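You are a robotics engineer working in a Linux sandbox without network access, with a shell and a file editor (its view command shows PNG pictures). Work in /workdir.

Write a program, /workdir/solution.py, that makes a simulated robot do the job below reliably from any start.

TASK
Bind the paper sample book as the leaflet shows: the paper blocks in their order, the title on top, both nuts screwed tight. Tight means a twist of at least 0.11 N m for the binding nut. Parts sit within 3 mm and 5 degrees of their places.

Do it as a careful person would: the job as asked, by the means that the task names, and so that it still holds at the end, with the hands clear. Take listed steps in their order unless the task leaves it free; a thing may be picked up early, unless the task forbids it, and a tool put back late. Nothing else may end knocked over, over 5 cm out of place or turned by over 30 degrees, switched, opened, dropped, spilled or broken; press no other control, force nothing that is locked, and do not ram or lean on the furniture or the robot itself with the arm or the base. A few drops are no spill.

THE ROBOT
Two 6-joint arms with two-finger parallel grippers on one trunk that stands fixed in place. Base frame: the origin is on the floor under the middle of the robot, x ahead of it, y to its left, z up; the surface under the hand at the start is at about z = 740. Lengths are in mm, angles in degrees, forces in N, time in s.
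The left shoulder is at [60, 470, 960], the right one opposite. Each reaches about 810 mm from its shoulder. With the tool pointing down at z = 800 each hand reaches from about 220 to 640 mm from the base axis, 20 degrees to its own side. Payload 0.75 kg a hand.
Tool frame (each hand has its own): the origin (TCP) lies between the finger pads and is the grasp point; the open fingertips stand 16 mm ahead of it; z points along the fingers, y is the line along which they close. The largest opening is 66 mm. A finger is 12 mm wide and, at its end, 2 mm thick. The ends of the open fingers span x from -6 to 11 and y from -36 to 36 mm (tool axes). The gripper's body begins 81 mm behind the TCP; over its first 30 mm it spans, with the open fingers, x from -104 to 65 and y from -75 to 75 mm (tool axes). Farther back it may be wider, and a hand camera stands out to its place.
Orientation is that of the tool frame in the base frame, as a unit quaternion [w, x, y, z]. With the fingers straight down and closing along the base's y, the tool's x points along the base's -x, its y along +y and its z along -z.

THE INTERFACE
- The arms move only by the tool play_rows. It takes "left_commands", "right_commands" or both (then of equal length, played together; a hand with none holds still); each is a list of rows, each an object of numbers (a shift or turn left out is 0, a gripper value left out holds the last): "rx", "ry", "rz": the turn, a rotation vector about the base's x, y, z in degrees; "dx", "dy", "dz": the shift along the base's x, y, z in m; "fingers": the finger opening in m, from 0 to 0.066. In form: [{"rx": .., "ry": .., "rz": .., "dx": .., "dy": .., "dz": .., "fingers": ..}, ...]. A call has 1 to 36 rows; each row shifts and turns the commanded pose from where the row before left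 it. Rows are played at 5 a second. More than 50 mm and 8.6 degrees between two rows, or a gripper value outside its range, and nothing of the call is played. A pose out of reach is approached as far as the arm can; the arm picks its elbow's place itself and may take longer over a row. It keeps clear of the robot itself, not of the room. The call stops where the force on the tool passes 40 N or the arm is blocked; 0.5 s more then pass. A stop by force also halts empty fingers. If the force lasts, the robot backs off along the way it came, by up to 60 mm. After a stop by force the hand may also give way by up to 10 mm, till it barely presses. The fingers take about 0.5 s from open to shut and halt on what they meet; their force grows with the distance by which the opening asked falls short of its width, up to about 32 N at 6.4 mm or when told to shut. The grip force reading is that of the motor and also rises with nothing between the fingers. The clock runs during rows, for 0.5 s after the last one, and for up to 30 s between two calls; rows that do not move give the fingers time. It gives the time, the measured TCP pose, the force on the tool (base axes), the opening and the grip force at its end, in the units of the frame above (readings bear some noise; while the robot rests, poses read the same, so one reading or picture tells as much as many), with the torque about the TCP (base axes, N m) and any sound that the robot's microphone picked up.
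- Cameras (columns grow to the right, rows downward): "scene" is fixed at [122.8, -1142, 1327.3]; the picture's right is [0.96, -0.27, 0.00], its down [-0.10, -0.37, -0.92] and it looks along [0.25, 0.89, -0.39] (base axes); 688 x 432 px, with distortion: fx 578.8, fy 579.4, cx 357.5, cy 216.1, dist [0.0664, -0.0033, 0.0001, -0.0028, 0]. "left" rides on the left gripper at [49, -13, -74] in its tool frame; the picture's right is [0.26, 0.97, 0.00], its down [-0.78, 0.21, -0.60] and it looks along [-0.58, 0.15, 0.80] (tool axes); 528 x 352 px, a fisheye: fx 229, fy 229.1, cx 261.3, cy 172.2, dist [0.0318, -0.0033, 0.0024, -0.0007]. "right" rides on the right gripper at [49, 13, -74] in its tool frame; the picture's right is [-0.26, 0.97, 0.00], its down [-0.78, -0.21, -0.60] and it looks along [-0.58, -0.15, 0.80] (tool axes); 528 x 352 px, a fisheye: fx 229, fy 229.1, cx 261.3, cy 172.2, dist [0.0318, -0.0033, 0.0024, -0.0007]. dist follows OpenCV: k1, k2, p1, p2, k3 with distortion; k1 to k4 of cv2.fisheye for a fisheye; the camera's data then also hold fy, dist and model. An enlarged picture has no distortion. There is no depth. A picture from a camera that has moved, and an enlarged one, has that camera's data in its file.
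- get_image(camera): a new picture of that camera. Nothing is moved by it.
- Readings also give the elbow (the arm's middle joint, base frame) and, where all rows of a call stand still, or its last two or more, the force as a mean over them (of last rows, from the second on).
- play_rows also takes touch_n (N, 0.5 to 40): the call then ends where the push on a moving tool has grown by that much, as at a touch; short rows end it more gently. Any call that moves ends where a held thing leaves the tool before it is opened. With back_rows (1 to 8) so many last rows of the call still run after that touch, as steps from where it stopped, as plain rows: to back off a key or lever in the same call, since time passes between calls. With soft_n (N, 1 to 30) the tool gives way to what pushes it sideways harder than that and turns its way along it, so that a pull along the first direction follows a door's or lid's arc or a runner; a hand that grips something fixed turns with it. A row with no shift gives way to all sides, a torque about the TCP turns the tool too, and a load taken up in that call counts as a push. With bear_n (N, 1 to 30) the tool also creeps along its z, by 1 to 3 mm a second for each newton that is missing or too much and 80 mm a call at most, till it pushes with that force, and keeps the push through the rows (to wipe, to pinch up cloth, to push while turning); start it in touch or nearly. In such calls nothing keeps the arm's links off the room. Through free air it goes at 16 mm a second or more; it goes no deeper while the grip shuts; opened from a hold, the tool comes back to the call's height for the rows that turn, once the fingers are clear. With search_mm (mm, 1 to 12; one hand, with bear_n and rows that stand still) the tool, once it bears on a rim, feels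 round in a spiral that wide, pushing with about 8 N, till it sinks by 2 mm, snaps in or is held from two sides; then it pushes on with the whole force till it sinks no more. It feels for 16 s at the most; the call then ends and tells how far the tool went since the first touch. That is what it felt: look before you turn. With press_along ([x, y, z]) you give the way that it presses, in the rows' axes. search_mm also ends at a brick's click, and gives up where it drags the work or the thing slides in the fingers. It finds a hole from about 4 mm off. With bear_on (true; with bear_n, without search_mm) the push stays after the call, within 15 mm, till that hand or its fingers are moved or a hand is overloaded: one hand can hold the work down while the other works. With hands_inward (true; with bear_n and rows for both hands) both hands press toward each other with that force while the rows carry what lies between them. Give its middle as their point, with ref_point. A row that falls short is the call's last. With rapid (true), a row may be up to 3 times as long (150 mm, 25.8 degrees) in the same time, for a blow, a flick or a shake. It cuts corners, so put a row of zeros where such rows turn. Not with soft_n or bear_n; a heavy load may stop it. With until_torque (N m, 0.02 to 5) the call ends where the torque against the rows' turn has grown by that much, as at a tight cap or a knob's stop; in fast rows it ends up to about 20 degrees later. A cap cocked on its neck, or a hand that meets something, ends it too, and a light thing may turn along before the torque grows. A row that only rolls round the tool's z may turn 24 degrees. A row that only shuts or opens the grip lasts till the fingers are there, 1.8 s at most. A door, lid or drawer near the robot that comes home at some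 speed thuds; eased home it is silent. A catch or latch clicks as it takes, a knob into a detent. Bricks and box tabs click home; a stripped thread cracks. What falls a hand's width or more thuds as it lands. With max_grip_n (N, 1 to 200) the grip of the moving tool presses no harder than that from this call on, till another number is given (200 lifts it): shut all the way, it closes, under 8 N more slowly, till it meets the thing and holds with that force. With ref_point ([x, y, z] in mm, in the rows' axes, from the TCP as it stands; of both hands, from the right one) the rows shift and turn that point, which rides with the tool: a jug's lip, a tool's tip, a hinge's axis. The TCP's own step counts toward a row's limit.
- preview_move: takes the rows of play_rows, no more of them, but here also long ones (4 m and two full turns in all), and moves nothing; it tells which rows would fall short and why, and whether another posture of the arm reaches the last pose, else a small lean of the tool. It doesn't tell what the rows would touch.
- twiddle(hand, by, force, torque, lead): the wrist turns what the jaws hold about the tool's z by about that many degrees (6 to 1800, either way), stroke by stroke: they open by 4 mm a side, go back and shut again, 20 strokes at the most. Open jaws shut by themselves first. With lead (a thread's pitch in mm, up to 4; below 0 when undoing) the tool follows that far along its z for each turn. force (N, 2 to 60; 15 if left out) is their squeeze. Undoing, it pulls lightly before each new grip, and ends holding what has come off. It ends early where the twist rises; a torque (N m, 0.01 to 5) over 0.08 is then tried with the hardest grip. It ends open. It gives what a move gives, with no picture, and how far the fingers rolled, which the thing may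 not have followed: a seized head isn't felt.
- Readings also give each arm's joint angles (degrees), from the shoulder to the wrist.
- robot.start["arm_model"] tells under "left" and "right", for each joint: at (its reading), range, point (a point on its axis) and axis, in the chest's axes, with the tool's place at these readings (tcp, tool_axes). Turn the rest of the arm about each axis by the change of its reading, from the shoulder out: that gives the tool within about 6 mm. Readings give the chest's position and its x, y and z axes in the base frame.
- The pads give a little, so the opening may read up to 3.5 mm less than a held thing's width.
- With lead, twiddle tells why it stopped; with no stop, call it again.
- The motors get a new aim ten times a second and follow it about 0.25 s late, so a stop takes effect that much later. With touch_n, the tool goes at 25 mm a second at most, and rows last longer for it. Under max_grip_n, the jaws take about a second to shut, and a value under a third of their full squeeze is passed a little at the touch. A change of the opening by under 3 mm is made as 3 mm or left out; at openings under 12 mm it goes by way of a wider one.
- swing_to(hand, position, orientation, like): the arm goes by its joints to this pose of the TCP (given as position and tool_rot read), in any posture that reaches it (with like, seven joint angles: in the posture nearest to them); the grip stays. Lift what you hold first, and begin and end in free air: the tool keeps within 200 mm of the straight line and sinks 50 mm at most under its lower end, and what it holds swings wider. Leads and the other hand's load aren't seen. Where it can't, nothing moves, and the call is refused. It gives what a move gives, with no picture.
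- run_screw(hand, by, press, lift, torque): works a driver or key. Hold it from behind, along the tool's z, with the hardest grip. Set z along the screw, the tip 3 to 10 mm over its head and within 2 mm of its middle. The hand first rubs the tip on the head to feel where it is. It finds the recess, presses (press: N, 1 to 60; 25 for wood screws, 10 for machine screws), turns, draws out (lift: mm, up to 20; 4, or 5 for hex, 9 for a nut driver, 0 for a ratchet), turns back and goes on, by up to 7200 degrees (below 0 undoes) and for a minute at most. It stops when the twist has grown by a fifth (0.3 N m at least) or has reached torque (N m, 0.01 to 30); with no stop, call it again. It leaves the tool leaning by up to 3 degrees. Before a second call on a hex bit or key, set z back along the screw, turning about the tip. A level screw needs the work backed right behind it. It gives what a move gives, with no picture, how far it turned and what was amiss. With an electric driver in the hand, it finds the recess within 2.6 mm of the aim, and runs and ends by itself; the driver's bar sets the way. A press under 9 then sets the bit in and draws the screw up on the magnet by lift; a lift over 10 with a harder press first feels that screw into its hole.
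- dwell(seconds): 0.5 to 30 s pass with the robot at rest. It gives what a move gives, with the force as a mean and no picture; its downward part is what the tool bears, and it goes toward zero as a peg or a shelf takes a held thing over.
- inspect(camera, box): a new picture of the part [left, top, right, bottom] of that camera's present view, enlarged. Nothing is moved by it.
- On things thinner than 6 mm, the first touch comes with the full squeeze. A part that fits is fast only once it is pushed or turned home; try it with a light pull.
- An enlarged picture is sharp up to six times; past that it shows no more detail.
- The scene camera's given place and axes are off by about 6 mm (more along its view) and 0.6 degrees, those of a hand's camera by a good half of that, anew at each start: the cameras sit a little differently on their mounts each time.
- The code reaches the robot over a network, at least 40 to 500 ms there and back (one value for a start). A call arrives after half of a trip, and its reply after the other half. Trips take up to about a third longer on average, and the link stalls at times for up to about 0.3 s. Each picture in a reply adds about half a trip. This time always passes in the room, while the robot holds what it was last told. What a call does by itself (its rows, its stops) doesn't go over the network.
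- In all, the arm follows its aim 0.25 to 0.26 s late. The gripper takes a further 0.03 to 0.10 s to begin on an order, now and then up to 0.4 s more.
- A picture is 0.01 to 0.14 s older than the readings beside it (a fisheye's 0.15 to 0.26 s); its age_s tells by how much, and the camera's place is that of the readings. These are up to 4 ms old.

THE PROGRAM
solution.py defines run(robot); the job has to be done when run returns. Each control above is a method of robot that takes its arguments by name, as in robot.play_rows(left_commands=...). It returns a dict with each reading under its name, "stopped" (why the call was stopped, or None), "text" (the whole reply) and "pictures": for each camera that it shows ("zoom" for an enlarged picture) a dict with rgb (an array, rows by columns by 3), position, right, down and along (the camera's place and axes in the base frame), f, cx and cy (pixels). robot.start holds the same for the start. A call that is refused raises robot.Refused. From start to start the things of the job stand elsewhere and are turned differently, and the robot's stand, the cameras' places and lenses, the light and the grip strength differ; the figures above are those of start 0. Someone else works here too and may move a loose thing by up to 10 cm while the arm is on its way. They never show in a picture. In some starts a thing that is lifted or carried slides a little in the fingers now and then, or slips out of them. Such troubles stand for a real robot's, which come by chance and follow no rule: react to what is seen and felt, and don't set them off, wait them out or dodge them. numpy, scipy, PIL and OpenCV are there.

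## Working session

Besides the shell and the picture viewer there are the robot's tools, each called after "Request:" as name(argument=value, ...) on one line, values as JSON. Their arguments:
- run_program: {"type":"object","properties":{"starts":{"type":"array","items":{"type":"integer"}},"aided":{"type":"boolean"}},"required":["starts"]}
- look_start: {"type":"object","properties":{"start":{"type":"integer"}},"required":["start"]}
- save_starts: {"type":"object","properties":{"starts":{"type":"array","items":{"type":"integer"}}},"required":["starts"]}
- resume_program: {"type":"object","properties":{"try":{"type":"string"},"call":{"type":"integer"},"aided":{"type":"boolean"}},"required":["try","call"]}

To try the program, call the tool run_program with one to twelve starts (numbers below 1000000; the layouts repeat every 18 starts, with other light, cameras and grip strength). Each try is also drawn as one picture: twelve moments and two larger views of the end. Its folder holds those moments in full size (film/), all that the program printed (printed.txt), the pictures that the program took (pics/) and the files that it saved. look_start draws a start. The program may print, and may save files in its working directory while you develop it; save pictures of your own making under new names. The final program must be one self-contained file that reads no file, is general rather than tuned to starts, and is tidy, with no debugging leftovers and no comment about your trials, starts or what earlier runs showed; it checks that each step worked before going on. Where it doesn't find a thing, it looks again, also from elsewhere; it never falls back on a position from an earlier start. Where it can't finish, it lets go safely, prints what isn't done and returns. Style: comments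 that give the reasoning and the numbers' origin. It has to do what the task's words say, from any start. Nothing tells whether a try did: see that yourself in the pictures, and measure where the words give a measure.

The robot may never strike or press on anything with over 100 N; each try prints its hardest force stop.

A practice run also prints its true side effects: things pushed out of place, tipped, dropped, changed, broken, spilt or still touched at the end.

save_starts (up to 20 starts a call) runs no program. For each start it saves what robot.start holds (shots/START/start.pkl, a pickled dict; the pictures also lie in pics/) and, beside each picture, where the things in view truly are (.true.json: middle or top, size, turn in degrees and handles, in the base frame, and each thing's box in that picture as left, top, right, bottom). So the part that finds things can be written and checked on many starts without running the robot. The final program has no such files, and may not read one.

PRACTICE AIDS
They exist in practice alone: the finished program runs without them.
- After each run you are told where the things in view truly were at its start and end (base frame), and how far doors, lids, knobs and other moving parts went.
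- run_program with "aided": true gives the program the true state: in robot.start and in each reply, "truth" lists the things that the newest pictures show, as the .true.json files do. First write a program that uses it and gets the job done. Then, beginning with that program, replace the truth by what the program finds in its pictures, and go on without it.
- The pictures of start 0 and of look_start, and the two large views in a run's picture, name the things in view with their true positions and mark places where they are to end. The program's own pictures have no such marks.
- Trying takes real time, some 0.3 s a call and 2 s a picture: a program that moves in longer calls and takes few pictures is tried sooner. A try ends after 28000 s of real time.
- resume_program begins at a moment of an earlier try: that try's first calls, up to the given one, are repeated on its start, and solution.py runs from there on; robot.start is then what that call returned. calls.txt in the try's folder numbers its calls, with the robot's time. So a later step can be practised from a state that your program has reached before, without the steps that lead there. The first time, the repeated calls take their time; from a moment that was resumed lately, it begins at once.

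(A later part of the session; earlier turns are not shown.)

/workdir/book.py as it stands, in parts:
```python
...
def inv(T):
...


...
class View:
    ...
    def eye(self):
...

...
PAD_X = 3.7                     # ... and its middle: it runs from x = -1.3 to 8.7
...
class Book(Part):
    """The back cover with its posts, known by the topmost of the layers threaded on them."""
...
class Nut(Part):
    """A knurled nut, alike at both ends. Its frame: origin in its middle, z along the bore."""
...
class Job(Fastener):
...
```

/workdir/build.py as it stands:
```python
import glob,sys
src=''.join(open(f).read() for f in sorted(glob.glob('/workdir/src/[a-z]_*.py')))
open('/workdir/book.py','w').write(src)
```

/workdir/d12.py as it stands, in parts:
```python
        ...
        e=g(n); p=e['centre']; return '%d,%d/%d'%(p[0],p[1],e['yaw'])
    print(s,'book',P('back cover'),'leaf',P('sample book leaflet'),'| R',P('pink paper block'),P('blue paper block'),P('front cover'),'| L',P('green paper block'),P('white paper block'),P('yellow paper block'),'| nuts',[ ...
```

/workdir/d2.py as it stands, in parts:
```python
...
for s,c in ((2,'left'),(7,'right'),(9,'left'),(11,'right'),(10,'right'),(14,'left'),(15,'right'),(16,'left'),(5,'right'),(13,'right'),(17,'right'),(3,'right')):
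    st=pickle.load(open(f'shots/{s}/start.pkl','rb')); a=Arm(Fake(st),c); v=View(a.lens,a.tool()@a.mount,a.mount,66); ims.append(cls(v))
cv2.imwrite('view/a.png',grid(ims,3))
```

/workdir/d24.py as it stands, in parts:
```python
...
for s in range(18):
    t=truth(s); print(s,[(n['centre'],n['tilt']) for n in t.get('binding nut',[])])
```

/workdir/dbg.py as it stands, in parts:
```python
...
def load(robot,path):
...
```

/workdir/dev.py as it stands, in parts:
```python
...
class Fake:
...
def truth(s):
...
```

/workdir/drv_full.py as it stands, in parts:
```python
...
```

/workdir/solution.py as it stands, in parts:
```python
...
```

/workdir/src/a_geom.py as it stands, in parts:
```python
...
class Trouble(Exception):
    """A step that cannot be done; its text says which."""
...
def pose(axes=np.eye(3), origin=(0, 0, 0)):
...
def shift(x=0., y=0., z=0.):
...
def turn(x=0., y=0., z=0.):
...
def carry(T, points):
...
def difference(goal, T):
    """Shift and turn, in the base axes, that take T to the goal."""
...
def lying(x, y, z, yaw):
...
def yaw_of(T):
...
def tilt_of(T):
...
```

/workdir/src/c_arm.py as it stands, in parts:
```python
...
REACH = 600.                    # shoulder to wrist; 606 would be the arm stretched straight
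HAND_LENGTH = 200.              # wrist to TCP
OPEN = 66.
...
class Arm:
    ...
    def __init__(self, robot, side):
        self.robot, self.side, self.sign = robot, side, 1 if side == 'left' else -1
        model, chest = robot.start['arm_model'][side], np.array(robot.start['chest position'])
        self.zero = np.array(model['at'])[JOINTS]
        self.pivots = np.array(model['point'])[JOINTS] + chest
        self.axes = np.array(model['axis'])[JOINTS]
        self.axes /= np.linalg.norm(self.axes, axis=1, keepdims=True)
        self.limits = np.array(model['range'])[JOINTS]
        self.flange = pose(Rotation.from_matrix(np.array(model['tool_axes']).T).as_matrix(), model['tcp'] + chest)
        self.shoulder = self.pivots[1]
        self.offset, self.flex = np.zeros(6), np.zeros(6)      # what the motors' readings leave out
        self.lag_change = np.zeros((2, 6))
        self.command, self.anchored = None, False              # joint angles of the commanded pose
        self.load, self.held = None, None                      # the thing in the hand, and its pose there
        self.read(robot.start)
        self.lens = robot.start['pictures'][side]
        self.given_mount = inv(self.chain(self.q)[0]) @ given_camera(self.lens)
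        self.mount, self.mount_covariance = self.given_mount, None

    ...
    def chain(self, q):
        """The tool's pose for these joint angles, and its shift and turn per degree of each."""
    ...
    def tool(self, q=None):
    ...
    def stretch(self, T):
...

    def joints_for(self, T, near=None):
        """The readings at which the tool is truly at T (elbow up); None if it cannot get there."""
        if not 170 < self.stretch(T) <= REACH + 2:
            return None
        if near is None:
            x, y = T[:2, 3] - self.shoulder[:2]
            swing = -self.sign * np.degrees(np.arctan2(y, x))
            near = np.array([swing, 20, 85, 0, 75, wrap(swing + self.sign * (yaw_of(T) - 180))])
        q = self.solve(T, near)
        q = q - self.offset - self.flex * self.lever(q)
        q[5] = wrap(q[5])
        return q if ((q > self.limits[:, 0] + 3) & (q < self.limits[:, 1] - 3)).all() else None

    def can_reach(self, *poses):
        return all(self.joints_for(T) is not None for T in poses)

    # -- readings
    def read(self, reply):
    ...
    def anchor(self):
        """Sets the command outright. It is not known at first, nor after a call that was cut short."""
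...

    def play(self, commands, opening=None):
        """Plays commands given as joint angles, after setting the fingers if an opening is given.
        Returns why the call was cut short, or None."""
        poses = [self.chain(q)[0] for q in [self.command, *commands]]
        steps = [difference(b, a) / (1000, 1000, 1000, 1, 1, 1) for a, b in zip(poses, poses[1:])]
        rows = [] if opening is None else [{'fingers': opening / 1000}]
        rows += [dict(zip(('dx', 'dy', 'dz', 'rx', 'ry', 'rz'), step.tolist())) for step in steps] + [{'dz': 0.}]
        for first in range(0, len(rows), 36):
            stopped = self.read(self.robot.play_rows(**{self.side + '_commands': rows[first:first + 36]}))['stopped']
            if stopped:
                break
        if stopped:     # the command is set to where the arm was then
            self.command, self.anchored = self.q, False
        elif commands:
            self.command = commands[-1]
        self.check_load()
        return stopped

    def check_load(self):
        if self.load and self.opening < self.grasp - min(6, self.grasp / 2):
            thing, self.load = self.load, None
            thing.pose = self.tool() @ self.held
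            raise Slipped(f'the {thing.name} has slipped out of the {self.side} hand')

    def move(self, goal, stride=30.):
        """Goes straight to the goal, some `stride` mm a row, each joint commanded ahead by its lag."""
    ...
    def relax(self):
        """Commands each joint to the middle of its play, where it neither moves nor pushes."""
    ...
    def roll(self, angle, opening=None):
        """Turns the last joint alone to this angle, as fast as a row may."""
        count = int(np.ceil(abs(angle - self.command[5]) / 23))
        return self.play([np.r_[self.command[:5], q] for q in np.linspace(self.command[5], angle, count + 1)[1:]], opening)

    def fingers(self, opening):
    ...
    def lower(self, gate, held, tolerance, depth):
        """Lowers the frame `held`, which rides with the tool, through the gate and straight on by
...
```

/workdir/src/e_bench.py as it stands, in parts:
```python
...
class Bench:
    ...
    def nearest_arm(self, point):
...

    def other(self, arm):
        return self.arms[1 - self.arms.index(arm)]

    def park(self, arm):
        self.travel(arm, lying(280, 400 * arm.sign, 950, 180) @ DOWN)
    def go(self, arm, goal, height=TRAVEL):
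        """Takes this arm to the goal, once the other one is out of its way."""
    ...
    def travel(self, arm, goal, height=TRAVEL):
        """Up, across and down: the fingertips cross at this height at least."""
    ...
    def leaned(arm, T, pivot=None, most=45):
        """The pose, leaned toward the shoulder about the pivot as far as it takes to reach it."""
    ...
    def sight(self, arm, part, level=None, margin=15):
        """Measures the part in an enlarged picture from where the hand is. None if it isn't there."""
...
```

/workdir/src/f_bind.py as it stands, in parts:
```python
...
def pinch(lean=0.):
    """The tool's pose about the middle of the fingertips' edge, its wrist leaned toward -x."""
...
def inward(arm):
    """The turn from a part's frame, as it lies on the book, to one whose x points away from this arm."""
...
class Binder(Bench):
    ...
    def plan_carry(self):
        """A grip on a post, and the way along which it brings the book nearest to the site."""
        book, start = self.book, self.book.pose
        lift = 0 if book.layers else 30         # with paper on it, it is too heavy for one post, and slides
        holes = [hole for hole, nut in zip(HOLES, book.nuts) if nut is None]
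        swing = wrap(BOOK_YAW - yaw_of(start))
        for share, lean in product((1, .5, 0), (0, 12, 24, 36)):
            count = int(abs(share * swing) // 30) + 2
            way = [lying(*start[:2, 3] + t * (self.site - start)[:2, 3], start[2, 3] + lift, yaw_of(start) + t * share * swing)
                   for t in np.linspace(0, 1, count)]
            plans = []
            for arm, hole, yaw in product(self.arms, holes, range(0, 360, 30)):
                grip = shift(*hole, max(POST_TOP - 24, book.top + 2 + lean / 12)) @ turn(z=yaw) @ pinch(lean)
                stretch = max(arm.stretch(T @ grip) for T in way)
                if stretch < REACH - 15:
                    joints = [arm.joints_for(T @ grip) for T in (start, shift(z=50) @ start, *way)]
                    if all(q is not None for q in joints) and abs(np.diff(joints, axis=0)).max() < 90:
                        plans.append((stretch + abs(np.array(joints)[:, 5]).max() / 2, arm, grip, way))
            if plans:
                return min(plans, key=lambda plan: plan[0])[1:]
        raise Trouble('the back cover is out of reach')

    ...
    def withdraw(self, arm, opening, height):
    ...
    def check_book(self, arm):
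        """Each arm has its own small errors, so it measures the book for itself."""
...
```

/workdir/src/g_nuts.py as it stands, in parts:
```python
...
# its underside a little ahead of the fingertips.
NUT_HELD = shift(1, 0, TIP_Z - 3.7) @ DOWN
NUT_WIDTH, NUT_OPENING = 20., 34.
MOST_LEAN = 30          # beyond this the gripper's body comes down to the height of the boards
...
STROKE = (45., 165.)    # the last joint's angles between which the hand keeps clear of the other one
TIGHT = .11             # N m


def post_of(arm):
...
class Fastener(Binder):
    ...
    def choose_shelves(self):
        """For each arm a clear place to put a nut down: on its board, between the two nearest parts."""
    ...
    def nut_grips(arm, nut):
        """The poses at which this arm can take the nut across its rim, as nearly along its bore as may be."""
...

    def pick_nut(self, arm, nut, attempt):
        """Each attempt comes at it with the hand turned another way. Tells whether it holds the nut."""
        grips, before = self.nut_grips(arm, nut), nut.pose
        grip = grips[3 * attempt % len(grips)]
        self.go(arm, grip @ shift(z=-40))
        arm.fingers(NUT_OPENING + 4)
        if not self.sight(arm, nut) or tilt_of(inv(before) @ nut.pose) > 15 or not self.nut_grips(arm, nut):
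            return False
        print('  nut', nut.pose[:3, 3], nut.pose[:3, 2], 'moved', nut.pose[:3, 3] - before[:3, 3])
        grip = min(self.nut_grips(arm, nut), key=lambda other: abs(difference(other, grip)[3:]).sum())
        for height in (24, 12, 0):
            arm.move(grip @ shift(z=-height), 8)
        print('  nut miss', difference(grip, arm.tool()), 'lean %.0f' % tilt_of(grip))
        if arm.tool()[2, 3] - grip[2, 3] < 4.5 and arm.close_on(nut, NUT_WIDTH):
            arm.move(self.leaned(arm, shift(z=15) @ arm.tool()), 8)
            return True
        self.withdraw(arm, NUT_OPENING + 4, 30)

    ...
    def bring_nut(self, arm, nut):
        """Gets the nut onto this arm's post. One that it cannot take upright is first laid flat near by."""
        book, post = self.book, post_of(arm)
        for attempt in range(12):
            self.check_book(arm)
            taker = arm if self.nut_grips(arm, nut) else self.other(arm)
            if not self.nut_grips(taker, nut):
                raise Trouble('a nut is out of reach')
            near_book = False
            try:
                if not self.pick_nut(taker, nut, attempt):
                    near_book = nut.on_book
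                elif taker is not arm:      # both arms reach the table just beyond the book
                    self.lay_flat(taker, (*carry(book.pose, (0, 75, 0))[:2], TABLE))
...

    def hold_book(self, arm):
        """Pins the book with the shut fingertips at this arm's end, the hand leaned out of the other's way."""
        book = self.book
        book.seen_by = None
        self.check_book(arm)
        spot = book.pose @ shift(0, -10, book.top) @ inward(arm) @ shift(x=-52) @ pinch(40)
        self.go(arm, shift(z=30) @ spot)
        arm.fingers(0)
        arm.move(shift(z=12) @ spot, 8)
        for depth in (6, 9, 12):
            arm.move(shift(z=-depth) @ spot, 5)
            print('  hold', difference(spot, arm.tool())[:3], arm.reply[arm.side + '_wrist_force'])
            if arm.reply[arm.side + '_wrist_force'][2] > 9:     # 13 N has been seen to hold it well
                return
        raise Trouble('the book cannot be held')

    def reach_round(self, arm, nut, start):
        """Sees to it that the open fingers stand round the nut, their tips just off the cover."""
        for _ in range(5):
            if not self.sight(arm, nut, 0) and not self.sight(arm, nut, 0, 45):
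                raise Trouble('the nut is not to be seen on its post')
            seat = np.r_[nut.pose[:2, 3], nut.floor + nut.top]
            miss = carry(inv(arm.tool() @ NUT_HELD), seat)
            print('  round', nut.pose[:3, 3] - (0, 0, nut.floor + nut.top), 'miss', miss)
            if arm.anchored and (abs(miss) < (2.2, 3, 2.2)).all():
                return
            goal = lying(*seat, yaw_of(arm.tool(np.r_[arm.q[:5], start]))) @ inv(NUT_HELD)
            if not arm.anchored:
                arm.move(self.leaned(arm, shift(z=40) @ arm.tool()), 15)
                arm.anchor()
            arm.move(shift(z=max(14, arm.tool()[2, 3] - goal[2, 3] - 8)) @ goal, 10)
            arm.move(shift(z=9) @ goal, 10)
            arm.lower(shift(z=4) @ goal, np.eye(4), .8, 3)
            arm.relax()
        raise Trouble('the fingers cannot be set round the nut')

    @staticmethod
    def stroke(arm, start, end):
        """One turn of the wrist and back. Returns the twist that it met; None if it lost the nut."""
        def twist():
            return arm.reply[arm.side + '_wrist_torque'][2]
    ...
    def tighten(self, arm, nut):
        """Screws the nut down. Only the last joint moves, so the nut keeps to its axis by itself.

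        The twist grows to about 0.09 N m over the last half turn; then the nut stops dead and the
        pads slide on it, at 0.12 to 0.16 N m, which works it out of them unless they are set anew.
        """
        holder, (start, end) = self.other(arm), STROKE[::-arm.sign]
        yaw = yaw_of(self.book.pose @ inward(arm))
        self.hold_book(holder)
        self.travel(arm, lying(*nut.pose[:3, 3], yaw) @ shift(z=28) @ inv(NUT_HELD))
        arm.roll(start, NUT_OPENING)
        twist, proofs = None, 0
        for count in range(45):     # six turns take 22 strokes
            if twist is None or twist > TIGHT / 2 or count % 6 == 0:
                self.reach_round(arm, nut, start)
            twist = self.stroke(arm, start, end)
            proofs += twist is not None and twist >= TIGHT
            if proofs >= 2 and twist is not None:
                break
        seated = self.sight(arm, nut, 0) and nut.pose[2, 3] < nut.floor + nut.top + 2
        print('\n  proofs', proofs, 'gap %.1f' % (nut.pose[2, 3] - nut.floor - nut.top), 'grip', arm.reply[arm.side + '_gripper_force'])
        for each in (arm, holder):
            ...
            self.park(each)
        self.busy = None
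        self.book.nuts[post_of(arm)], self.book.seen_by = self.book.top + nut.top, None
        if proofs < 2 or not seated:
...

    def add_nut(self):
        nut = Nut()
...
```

```bash
cd /workdir; python - <<'E'
s=open('src/c_arm.py').read()
a=s.index("    def play(self, commands, opening=None):"); b=s.index("    def check_load(self):")
s=s[:a]+'''    def play(self, commands, opening=None):
        """Plays commands given as joint angles, after setting the fingers if an opening is given.
        Returns why the call was cut short, or None."""
        path = [self.command]
        for q in commands:      # a row may take 50 mm and 8.6 degrees, or 24 if it only rolls
            step, change = difference(self.chain(q)[0], self.chain(path[-1])[0]), q - path[-1]
            size = max(np.linalg.norm(step[:3]) / 40, np.linalg.norm(step[3:]) / 7) if change[:5].any() else abs(change[5]) / 23
            path += list(np.linspace(path[-1], q, int(size) + 2)[1:])
        poses = [self.chain(q)[0] for q in path]
        steps = [difference(b, a) / (1000, 1000, 1000, 1, 1, 1) for a, b in zip(poses, poses[1:])]
        rows = [] if opening is None else [{'fingers': opening / 1000}]
        rows += [dict(zip(('dx', 'dy', 'dz', 'rx', 'ry', 'rz'), step.tolist())) for step in steps] + [{'dz': 0.}]
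        self.command = path[-1]
        for first in range(0, len(rows), 36):
            reply = self.read(self.robot.play_rows(**{self.side + '_commands': rows[first:first + 36]}))
            stopped = reply['stopped'] or ('out of reach' if 'out of reach' in reply['text'] else None)
            if stopped:     # that sets the commands of both arms to where they were then
                for arm in (self, self.other):
                    arm.read(reply)
                    arm.command, arm.anchored = arm.q, False
                break
        self.check_load()
        return stopped

'''+s[b:]
s=s.replace('''        count = int(np.ceil(abs(angle - self.command[5]) / 23))
        return self.play([np.r_[self.command[:5], q] for q in np.linspace(self.command[5], angle, count + 1)[1:]], opening)
''','''        return self.play([np.r_[self.command[:5], angle]], opening)
''')
s=s.replace('''    def joints_for(self, T, near=None):''','''    def joints_for(self, T, near=None, margin=3):''')
s=s.replace("(q > self.limits[:, 0] + 3) & (q < self.limits[:, 1] - 3)","(q > self.limits[:, 0] + margin) & (q < self.limits[:, 1] - margin)")
s=s.replace('''        return all(self.joints_for(T) is not None for T in poses)
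''','''        """Whether it gets to these poses with something to spare, for the joints and for its own base."""
        return all(self.stretch(T) > LEAST_REACH and self.joints_for(T, margin=9) is not None for T in poses)
''')
s=s.replace('''HAND_LENGTH = 200. ''','''LEAST_REACH = 245.              # at about 205 the hand meets the arm's base
HAND_LENGTH = 200. ''')
s=s.replace('''        self.load, self.held = None, None ''','''        self.other = None                                      # the other arm
        self.load, self.held = None, None ''')
open('src/c_arm.py','w').write(s)

s=open('src/e_bench.py').read()
s=s.replace('''        self.busy = None
        self.book = Book()''','''        self.arms[0].other, self.arms[1].other = self.arms[::-1]
        self.busy = None
        self.book = Book()''')
s=s.replace('''    def other(self, arm):
        return self.arms[1 - self.arms.index(arm)]

''','')
open('src/e_bench.py','w').write(s)

s=open('src/f_bind.py').read()
s=s.replace('''                if stretch < REACH - 15:
                    joints = [arm.joints_for(T @ grip) for T in (start, shift(z=50) @ start, *way)]
                    if all(q is not None for q in joints) and abs(np.diff(joints, axis=0)).max() < 90:
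''','''                poses = [T @ grip for T in (start, shift(z=65) @ start, *way)]
                if stretch < REACH - 15 and arm.can_reach(*poses):
                    joints = [arm.joints_for(T) for T in poses]
                    if abs(np.diff(joints, axis=0)).max() < 90:
''')
open('src/f_bind.py','w').write(s)

s=open('src/g_nuts.py').read()
s=s.replace("self.other(arm)","arm.other")
a=s.index("    def hold_book(self, arm):"); b=s.index("    def add_nut(self):")
s=s[:a]+'''    def hold_book(self, arm):
        """Grips the book across its width at this arm's end, the hand leaned out of the other's way.
        Unheld, it would turn with the nut from about 0.06 N m on."""
        book = self.book
        for _ in range(4):
            book.seen_by = None
            self.check_book(arm)
            grip = book.pose @ shift(z=book.top - 11) @ inward(arm) @ shift(x=-46) @ pinch(42)
            self.go(arm, shift(z=45) @ grip)
            for height in (28, 17, 0):
                arm.move(shift(z=height) @ grip, 8)
            print('  hold', difference(grip, arm.tool())[:3])
            if arm.tool()[2, 3] - grip[2, 3] < 5:
                arm.fingers(0)
                if abs(arm.opening - 2 * book.half[1]) < 5:
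                    return
            self.withdraw(arm, OPEN, 45)
        raise Trouble('the book cannot be held')

    def reach_round(self, arm, nut, start):
        """Sees to it that the open fingers stand round the nut, their tips just off the cover."""
        for _ in range(6):
            if not self.sight(arm, nut, 0) and not self.sight(arm, nut, 0, 45):
                raise Trouble('the nut is not to be seen on its post')
            seat = np.r_[nut.pose[:2, 3], min(nut.pose[2, 3], nut.floor + nut.top)]
            miss = carry(inv(arm.tool() @ NUT_HELD), seat)
            print('  round', nut.pose[:3, 3] - (0, 0, nut.floor + nut.top), 'miss', miss)
            if arm.anchored and (abs(miss) < (2.5, 3, 2.2)).all():
                return
            goal = lying(*seat, yaw_of(arm.tool(np.r_[arm.q[:5], start]))) @ inv(NUT_HELD)
            if not arm.anchored:
                arm.move(self.leaned(arm, shift(z=40) @ arm.tool()), 15)
                arm.anchor()
            arm.move(shift(z=max(14, arm.tool()[2, 3] - goal[2, 3] - 8)) @ goal, 10)
            arm.move(shift(z=9) @ goal, 10)
            arm.lower(shift(z=4) @ goal, np.eye(4), .8, 3)
            arm.relax()
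        raise Trouble('the fingers cannot be set round the nut')

    @staticmethod
    def stroke(arm, start, end, gently):
        """One turn of the wrist and back; a gentle one goes in four parts, and ends early at a tight
        nut. Returns the twist that it met last, or None if it lost the nut."""
        def twist():
            return arm.reply[arm.side + '_wrist_torque'][2]
        way, opening = np.sign(end - start), 0
        for mark in np.linspace(start, end, 5)[1 if gently else 4:]:
            stopped, twists, opening = arm.roll(mark - 12 * way, opening), [twist()], None
            if gently or twists[0] > SNUG - .01:        # a reading scatters by 0.018 N m, so five are taken
                for angle in mark - way * np.array([9, 6, 3, 0]):
                    stopped = stopped or arm.roll(angle)
                    twists.append(twist())
            print(' %.3f/%d' % (np.mean(twists), len(twists)), end='')
            if stopped or np.mean(twists) >= TIGHT:
                break
        holds = abs(arm.opening - NUT_WIDTH) < 3
        print(' g%.0f,' % arm.reply[arm.side + '_gripper_force'] if gently else ',', end='')
        arm.fingers(NUT_OPENING) if stopped else arm.roll(start, NUT_OPENING)
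        return np.mean(twists) if holds and not stopped else None

    def tighten(self, arm, nut):
        """Screws the nut down. Only the last joint moves, so the nut keeps to its axis by itself.

        The twist grows to about 0.09 N m over the last half turn. Then the nut stops dead and the
        pads slide on it, at 0.12 to 0.19 N m by the strength of the grip. That rolls it out of
        them, so the last strokes are short, and the fingers are set anew for each.
        """
        start, end = STROKE[::-arm.sign]
        yaw = yaw_of(self.book.pose @ inward(arm))
        self.hold_book(arm.other)
        self.travel(arm, lying(*nut.pose[:3, 3], yaw) @ shift(z=28) @ inv(NUT_HELD))
        arm.roll(start, NUT_OPENING)
        twist, snug, proofs = None, 0, 0
        for count in range(50):     # the thread takes some 22 strokes
            if twist is None or twist > SNUG or snug or count % 6 == 0:
                self.reach_round(arm, nut, start)
                seated = nut.pose[2, 3] < nut.floor + nut.top + 2.5
                snug = seated * (snug + (snug or (twist or 0) > SNUG) / max(1, snug))
            twist = self.stroke(arm, start, end, snug)
            proven = bool(seated and twist is not None and twist >= TIGHT)
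            proofs += proven
            if proven and proofs >= 3 or snug > 12:
                break
        print('\\n  proofs', proofs)
        for each in (arm, arm.other):
            self.withdraw(each, min(OPEN, each.opening + 10), 45)
            self.park(each)
        self.busy = None
        self.book.nuts[post_of(arm)], self.book.seen_by = self.book.top + nut.top, None
        if not proofs:
            raise Trouble(f'the {arm.side} nut has not shown a twist of {TIGHT} N m')

'''+s[b:]
s=s.replace("snug = seated * (snug + (snug or (twist or 0) > SNUG) / max(1, snug))","snug = snug + 1 if seated and (snug or (twist or 0) > SNUG) else 0")
s=s.replace("TIGHT = .11             # N m\n","TIGHT = .11             # N m\nSNUG = .045             # twice the twist of a nut that runs free\n")
s=s.replace("NUT_HELD = shift(1, 0,","NUT_HELD = shift(1.3, 0,")
open('src/g_nuts.py','w').write(s)
E
python build.py
cat > d25.py <<'E'
# kinematic dry run over all layouts
from dev import *
for s in range(18):
    st=pickle.load(open(f'shots/{s}/start.pkl','rb')); b=Job(Fake(st)); t=truth(s)
    def P(n,z): x=t[n][0]; return lying(*x['centre'][:2],z,x['yaw'])
    try:
        b.book.pose=P('back cover',740)
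        for p in b.layers: p.pose=P(p.name.replace(' block',' paper block'),756)
    except KeyError as e: print(s,'missing',e); continue
    x0=min(b.layers[1].pose[0,3],b.layers[3].pose[0,3])-20
    y=np.clip(0,b.layers[3].pose[1,3]+195,1000)
    b.site=lying(x0,y,740,-90); out=[]
    arm,grip,way=b.plan_carry(); out.append('carry %s lean %.0f end %.0f'%(arm.side[0],tilt_of(grip),yaw_of(way[-1])))
    b.book.pose=b.site; b.book.top=46; b.choose_shelves()
    for a in b.arms:
        g=b.book.pose@shift(z=35)@inward(a)@shift(x=-46)@pinch(42); q=a.joints_for(g)
        out.append('hold %s %.0f q4 %.0f %s'%(a.side[0],a.stretch(g),q[4],a.can_reach(g,shift(z=45)@g)))
    for n in t['binding nut']:
        nut=Nut(); a=b.nearest_arm(np.array(n['centre'])); r=[]
        for yaw in ((0,) if not n['tilt'] else range(0,360,90)):
            nut.pose=lying(*n['centre'],yaw)@turn(y=n['tilt']); G=b.nut_grips(a,nut)
            r.append('%d:%.0f/%.0f'%(len(G),tilt_of(G[0]),tilt_of(inv(nut.pose)@G[0])) if G else 'NONE')
        out.append('nut '+' '.join(r))
    print(s,b.site[:2,3],'; '.join(out))
E
OMP_NUM_THREADS=1 timeout 550 python d25.py
```

```text
0 [284.   0.] carry l lean 0 end -90; hold l 357 q4 25 True; hold r 357 q4 25 True; nut 11:0/0; nut 11:0/0
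1 [367.   0.] carry l lean 12 end -90; hold l 414 q4 31 True; hold r 414 q4 31 True; nut 2:30/60 4:30/60 2:30/60 4:30/60; nut 2:20/20
2 [375.   0.] carry r lean 24 end -142; hold l 420 q4 31 True; hold r 420 q4 31 True; nut 2:30/11 2:30/11 2:30/11 2:30/11; nut 2:5/5
3 [274.   0.] carry l lean 12 end -90; hold l 351 q4 25 True; hold r 351 q4 25 True; nut 11:0/0; nut 12:0/0
4 [284.   0.] carry l lean 0 end -90; hold l 357 q4 25 True; hold r 357 q4 25 True; nut 11:0/0; nut 11:0/0
5 [423.   0.] carry r lean 36 end -14; hold l 457 q4 36 True; hold r 457 q4 36 True; nut 11:0/0; nut 11:0/0
6 [265.   0.] carry l lean 0 end -90; hold l 345 q4 24 True; hold r 345 q4 24 True; nut 11:0/0; nut 2:25/15 2:25/15 2:30/10 2:30/10
7 [327.   0.] carry l lean 0 end -90; hold l 385 q4 28 True; hold r 386 q4 28 True; nut 11:0/0; nut 12:0/0
8 [325.   0.] carry l lean 0 end -90; hold l 384 q4 28 True; hold r 384 q4 28 True; nut 11:0/0; nut 1:10/10
9 [334.   0.] carry l lean 0 end -90; hold l 390 q4 28 True; hold r 390 q4 28 True; nut 2:30/6 1:25/11 2:15/21 2:30/6; nut 11:0/0
10 [371.   0.] carry l lean 24 end -90; hold l 417 q4 31 True; hold r 417 q4 31 True; nut 2:30/6 2:30/6 2:30/6 2:30/6; nut 2:10/28 1:15/23 2:30/8 2:30/8
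11 [412.   0.] carry l lean 12 end -165; hold l 449 q4 35 True; hold r 449 q4 35 True; nut 2:5/5; nut 5:15/15
12 [279.   0.] carry l lean 0 end -90; hold l 354 q4 25 True; hold r 354 q4 25 True; nut 11:0/0; nut 11:0/0
13 [339.  22.] carry l lean 0 end -90; hold l 379 q4 30 True; hold r 410 q4 28 True; nut 11:0/0; nut 12:0/0
14 [331.   0.] carry r lean 12 end -90; hold l 388 q4 28 True; hold r 388 q4 28 True; nut 11:0/0; nut 11:0/0
15 [360.   0.] carry l lean 36 end -2; hold l 409 q4 30 True; hold r 409 q4 30 True; nut 11:0/0; nut 1:25/25
16 [382.   0.] carry l lean 12 end -90; hold l 425 q4 32 True; hold r 425 q4 32 True; nut 11:0/0; nut 11:0/0
17 [383.  12.] carry l lean 0 end -90; hold l 419 q4 33 True; hold r 434 q4 32 True; nut 1:30/14 2:30/14 1:10/34 2:30/14; nut 4:20/20
```

```bash
cd /workdir; python - <<'E'
s=open('src/g_nuts.py').read()
a=s.index("    @staticmethod\n    def nut_grips"); b=s.index("    def pick_nut")
s=s[:a]+'''    @staticmethod
    def nut_grips(arm, nut):
        """The poses at which this arm can take the nut across its rim, as nearly along its bore as may be."""
        flat, grips = tilt_of(nut.pose) < 1, []
        facing = np.degrees(np.arctan2(nut.pose[1, 2], nut.pose[0, 2]))
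        for yaw, lean in product(facing + np.arange(0, 360, 30), range(-MOST_LEAN, MOST_LEAN + 1, 5)):
            grip = lying(*nut.pose[:3, 3], yaw) @ turn(y=-lean) @ inv(NUT_HELD)
            if lean or not flat:    # in the middle of the pads, their lower corner off the ground
                grip = shift(z=flat * 4 * np.sin(np.radians(abs(lean)))) @ grip @ shift(x=NUT_HELD[0, 3] - PAD_X)
            if arm.stretch(grip) < REACH - 8 and arm.can_reach(grip, grip @ shift(z=-40)):
                crosswise = abs(grip[:3, 1] @ nut.pose[:3, 2])      # such a grip has to twist it straight
                grips.append((tilt_of(inv(nut.pose) @ grip) + 200 * crosswise, grip))
        least = min((askew for askew, grip in grips), default=0)
        return sorted((grip for askew, grip in grips if askew < least + 3), key=lambda grip: abs(arm.joints_for(grip)[5]))

'''+s[b:]
open('src/g_nuts.py','w').write(s)
E
python build.py; cp drv_full.py solution.py; OMP_NUM_THREADS=1 timeout 550 python d25.py | cut -d';' -f4- | head -4
```

```text
 nut 11:0/0; nut 11:0/0
 nut 2:30/60 4:30/60 2:30/60 4:30/60; nut 2:20/20
 nut 2:30/11 2:30/11 2:30/11 2:30/11; nut 2:5/5
 nut 11:0/0; nut 12:0/0
```

Request:
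run_program(starts=[10,17,15,11], aided=true)

```text
start 10: the program ran to its end; ended at 1410 s after 948 calls; force stops 0; side effects: none; picture: runs/041_start10/film.png
truly, at the start (base frame, mm): back cover middle [500.0, 70.0, 768.0], turned -154.0 degrees; blue paper block middle [486.0, -303.0, 760.0], turned -94.0 degrees; green paper block middle [397.0, 321.0, 760.0], turned -95.0 degrees; yellow paper block middle [586.0, 305.0, 760.0], turned -98.0 degrees; pink paper block middle [391.0, -298.0, 760.0], turned -94.0 degrees; white paper block middle [491.0, 313.0, 760.0], turned -95.0 degrees; front cover middle [581.0, -308.0, 757.0], turned -96.0 degrees; binding nut middle [416.0, 177.0, 749.0], turned 106.0 degrees; binding nut middle [502.0, -162.0, 749.0], turned -54.0 degrees; cover board middle [476.0, -292.0, 748.0], turned -93.0 degrees; paper board middle [481.0, 304.0, 748.0], turned -95.0 degrees
truly, at the end (base frame, mm): back cover middle [379.0, 5.0, 768.0], turned -93.0 degrees; blue paper block middle [379.0, 4.0, 747.0], turned -93.0 degrees; green paper block middle [379.0, 4.0, 755.0], turned -93.0 degrees; yellow paper block middle [379.0, 4.0, 763.0], turned -93.0 degrees; pink paper block middle [379.0, 4.0, 771.0], turned -93.0 degrees; white paper block middle [379.0, 5.0, 779.0], turned -93.0 degrees; front cover middle [379.0, 5.0, 784.0], turned -92.0 degrees; binding nut middle [399.0, 44.0, 791.0], turned -29.0 degrees; binding nut middle [395.0, -36.0, 791.0], turned -62.0 degrees; paper board middle [480.0, 304.0, 748.0], turned -95.0 degrees; cover board middle [476.0, -293.0, 748.0], turned -93.0 degrees
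OK

start 17: the program ran to its end; ended at 261 s after 107 calls; force stops 0; side effects: none; picture: runs/041_start17/film.png
truly, at the start (base frame, mm): back cover middle [485.0, 138.0, 768.0], turned 123.0 degrees; blue paper block middle [498.0, -187.0, 760.0], turned -93.0 degrees; green paper block middle [409.0, 401.0, 760.0], turned -91.0 degrees; yellow paper block middle [599.0, 400.0, 760.0], turned -94.0 degrees; pink paper block middle [403.0, -183.0, 760.0], turned -94.0 degrees; white paper block middle [504.0, 401.0, 760.0], turned -90.0 degrees; front cover middle [593.0, -191.0, 757.0], turned -96.0 degrees; binding nut middle [338.0, 411.0, 750.0], turned -170.0 degrees; binding nut middle [565.0, -92.0, 753.0], turned 25.0 degrees; paper board middle [493.0, 391.0, 748.0], turned -90.0 degrees; cover board middle [489.0, -177.0, 748.0], turned -93.0 degrees; sample book leaflet middle [764.0, 48.0, 873.0], turned -89.0 degrees
truly, at the end (base frame, mm): back cover middle [354.0, 31.0, 768.0], turned -80.0 degrees; blue paper block middle [498.0, -187.0, 760.0], turned -93.0 degrees; green paper block middle [409.0, 401.0, 760.0], turned -91.0 degrees; yellow paper block middle [599.0, 400.0, 760.0], turned -94.0 degrees; pink paper block middle [403.0, -183.0, 760.0], turned -94.0 degrees; white paper block middle [504.0, 401.0, 760.0], turned -90.0 degrees; front cover middle [593.0, -191.0, 757.0], turned -96.0 degrees; binding nut middle [338.0, 411.0, 750.0], turned -170.0 degrees; binding nut middle [565.0, -92.0, 753.0], turned 25.0 degrees; paper board middle [493.0, 391.0, 748.0], turned -90.0 degrees; cover board middle [489.0, -177.0, 748.0], turned -93.0 degrees
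FAIL threading the blue block: Trouble('the book cannot be measured')

start 15: the program ran to its end; ended at 1153 s after 756 calls; force stops 0; side effects: none; picture: runs/041_start15/film.png
truly, at the start (base frame, mm): back cover middle [568.0, 21.0, 768.0], turned 85.0 degrees; blue paper block middle [501.0, -242.0, 760.0], turned -92.0 degrees; green paper block middle [380.0, 333.0, 760.0], turned -89.0 degrees; yellow paper block middle [570.0, 339.0, 760.0], turned -91.0 degrees; pink paper block middle [406.0, -240.0, 760.0], turned -92.0 degrees; white paper block middle [475.0, 336.0, 760.0], turned -88.0 degrees; front cover middle [596.0, -244.0, 757.0], turned -94.0 degrees; binding nut middle [467.0, 238.0, 753.0], turned -166.0 degrees; binding nut middle [632.0, -147.0, 753.0], turned -57.0 degrees; cover board middle [491.0, -232.0, 748.0], turned -91.0 degrees; paper board middle [465.0, 326.0, 748.0], turned -88.0 degrees
truly, at the end (base frame, mm): back cover middle [365.0, -17.0, 768.0], turned -94.0 degrees; blue paper block middle [365.0, -16.0, 747.0], turned -94.0 degrees; green paper block middle [365.0, -16.0, 755.0], turned -94.0 degrees; yellow paper block middle [365.0, -16.0, 763.0], turned -94.0 degrees; pink paper block middle [365.0, -16.0, 771.0], turned -94.0 degrees; white paper block middle [365.0, -16.0, 779.0], turned -94.0 degrees; front cover middle [365.0, -16.0, 784.0], turned -93.0 degrees; binding nut middle [386.0, 22.0, 797.0], turned -49.0 degrees; binding nut middle [380.0, -58.0, 791.0], turned -100.0 degrees; paper board middle [465.0, 325.0, 748.0], turned -88.0 degrees; cover board middle [491.0, -232.0, 748.0], turned -91.0 degrees
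FAIL screwing on the second nut: Trouble('the book cannot be measured')

start 11: the program ran to its end; ended at 607 s after 381 calls; force stops 0; side effects: none; picture: runs/041_start11/film.png
truly, at the start (base frame, mm): back cover middle [544.0, 170.0, 768.0], turned 121.0 degrees; blue paper block middle [547.0, -208.0, 760.0], turned -86.0 degrees; green paper block middle [432.0, 447.0, 760.0], turned -91.0 degrees; yellow paper block middle [622.0, 446.0, 760.0], turned -94.0 degrees; pink paper block middle [452.0, -217.0, 760.0], turned -86.0 degrees; white paper block middle [527.0, 446.0, 760.0], turned -90.0 degrees; front cover middle [642.0, -199.0, 757.0], turned -88.0 degrees; binding nut middle [638.0, 325.0, 753.0], turned -2.0 degrees; binding nut middle [544.0, -91.0, 753.0], turned 151.0 degrees; paper board middle [517.0, 436.0, 748.0], turned -90.0 degrees; cover board middle [536.0, -199.0, 748.0], turned -85.0 degrees
truly, at the end (base frame, mm): back cover middle [410.0, 11.0, 768.0], turned -90.0 degrees; blue paper block middle [410.0, 11.0, 747.0], turned -90.0 degrees; green paper block middle [409.0, 11.0, 755.0], turned -90.0 degrees; yellow paper block middle [409.0, 11.0, 763.0], turned -90.0 degrees; pink paper block middle [410.0, 11.0, 771.0], turned -90.0 degrees; white paper block middle [410.0, 11.0, 779.0], turned -90.0 degrees; front cover middle [642.0, -199.0, 757.0], turned -88.0 degrees; binding nut middle [638.0, 325.0, 753.0], turned -2.0 degrees; binding nut middle [544.0, -91.0, 753.0], turned 151.0 degrees; paper board middle [517.0, 436.0, 748.0], turned -90.0 degrees; cover board middle [536.0, -199.0, 748.0], turned -85.0 degrees
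FAIL threading the front cover: Trouble('the front cover is out of reach')
```

```bash
cd /workdir && ls && wc -l src/*.py
```

```text
__pycache__
an1.py
an10.py
an11.py
an12.py
an13.py
an14.py
an2.py
an3.py
an4.py
an5.py
an6.py
an7.py
an8.py
an9.py
book.py
build.py
col.py
d1.py
d10.py
d11.py
d12.py
d13.py
d14.py
d15.py
d16.py
d17.py
d18.py
d19.py
d2.py
d20.py
d21.py
d22.py
d23.py
d24.py
d25.py
d3.py
d4.py
d5.py
d6.py
d7.py
d8.py
d9.py
dbg.py
dev.py
drv_full.py
drv_layers.py
kin.py
mont.py
mounts.pkl
obs.pkl
pics
plot.py
runs
shots
solution.py
src
src_ctx3
start0
t.py
view
vis.py
   74 src/a_geom.py
  176 src/b_view.py
  312 src/c_arm.py
  189 src/d_parts.py
  143 src/e_bench.py
  277 src/f_bind.py
  282 src/g_nuts.py
   47 src/h_run.py
 1500 total
```

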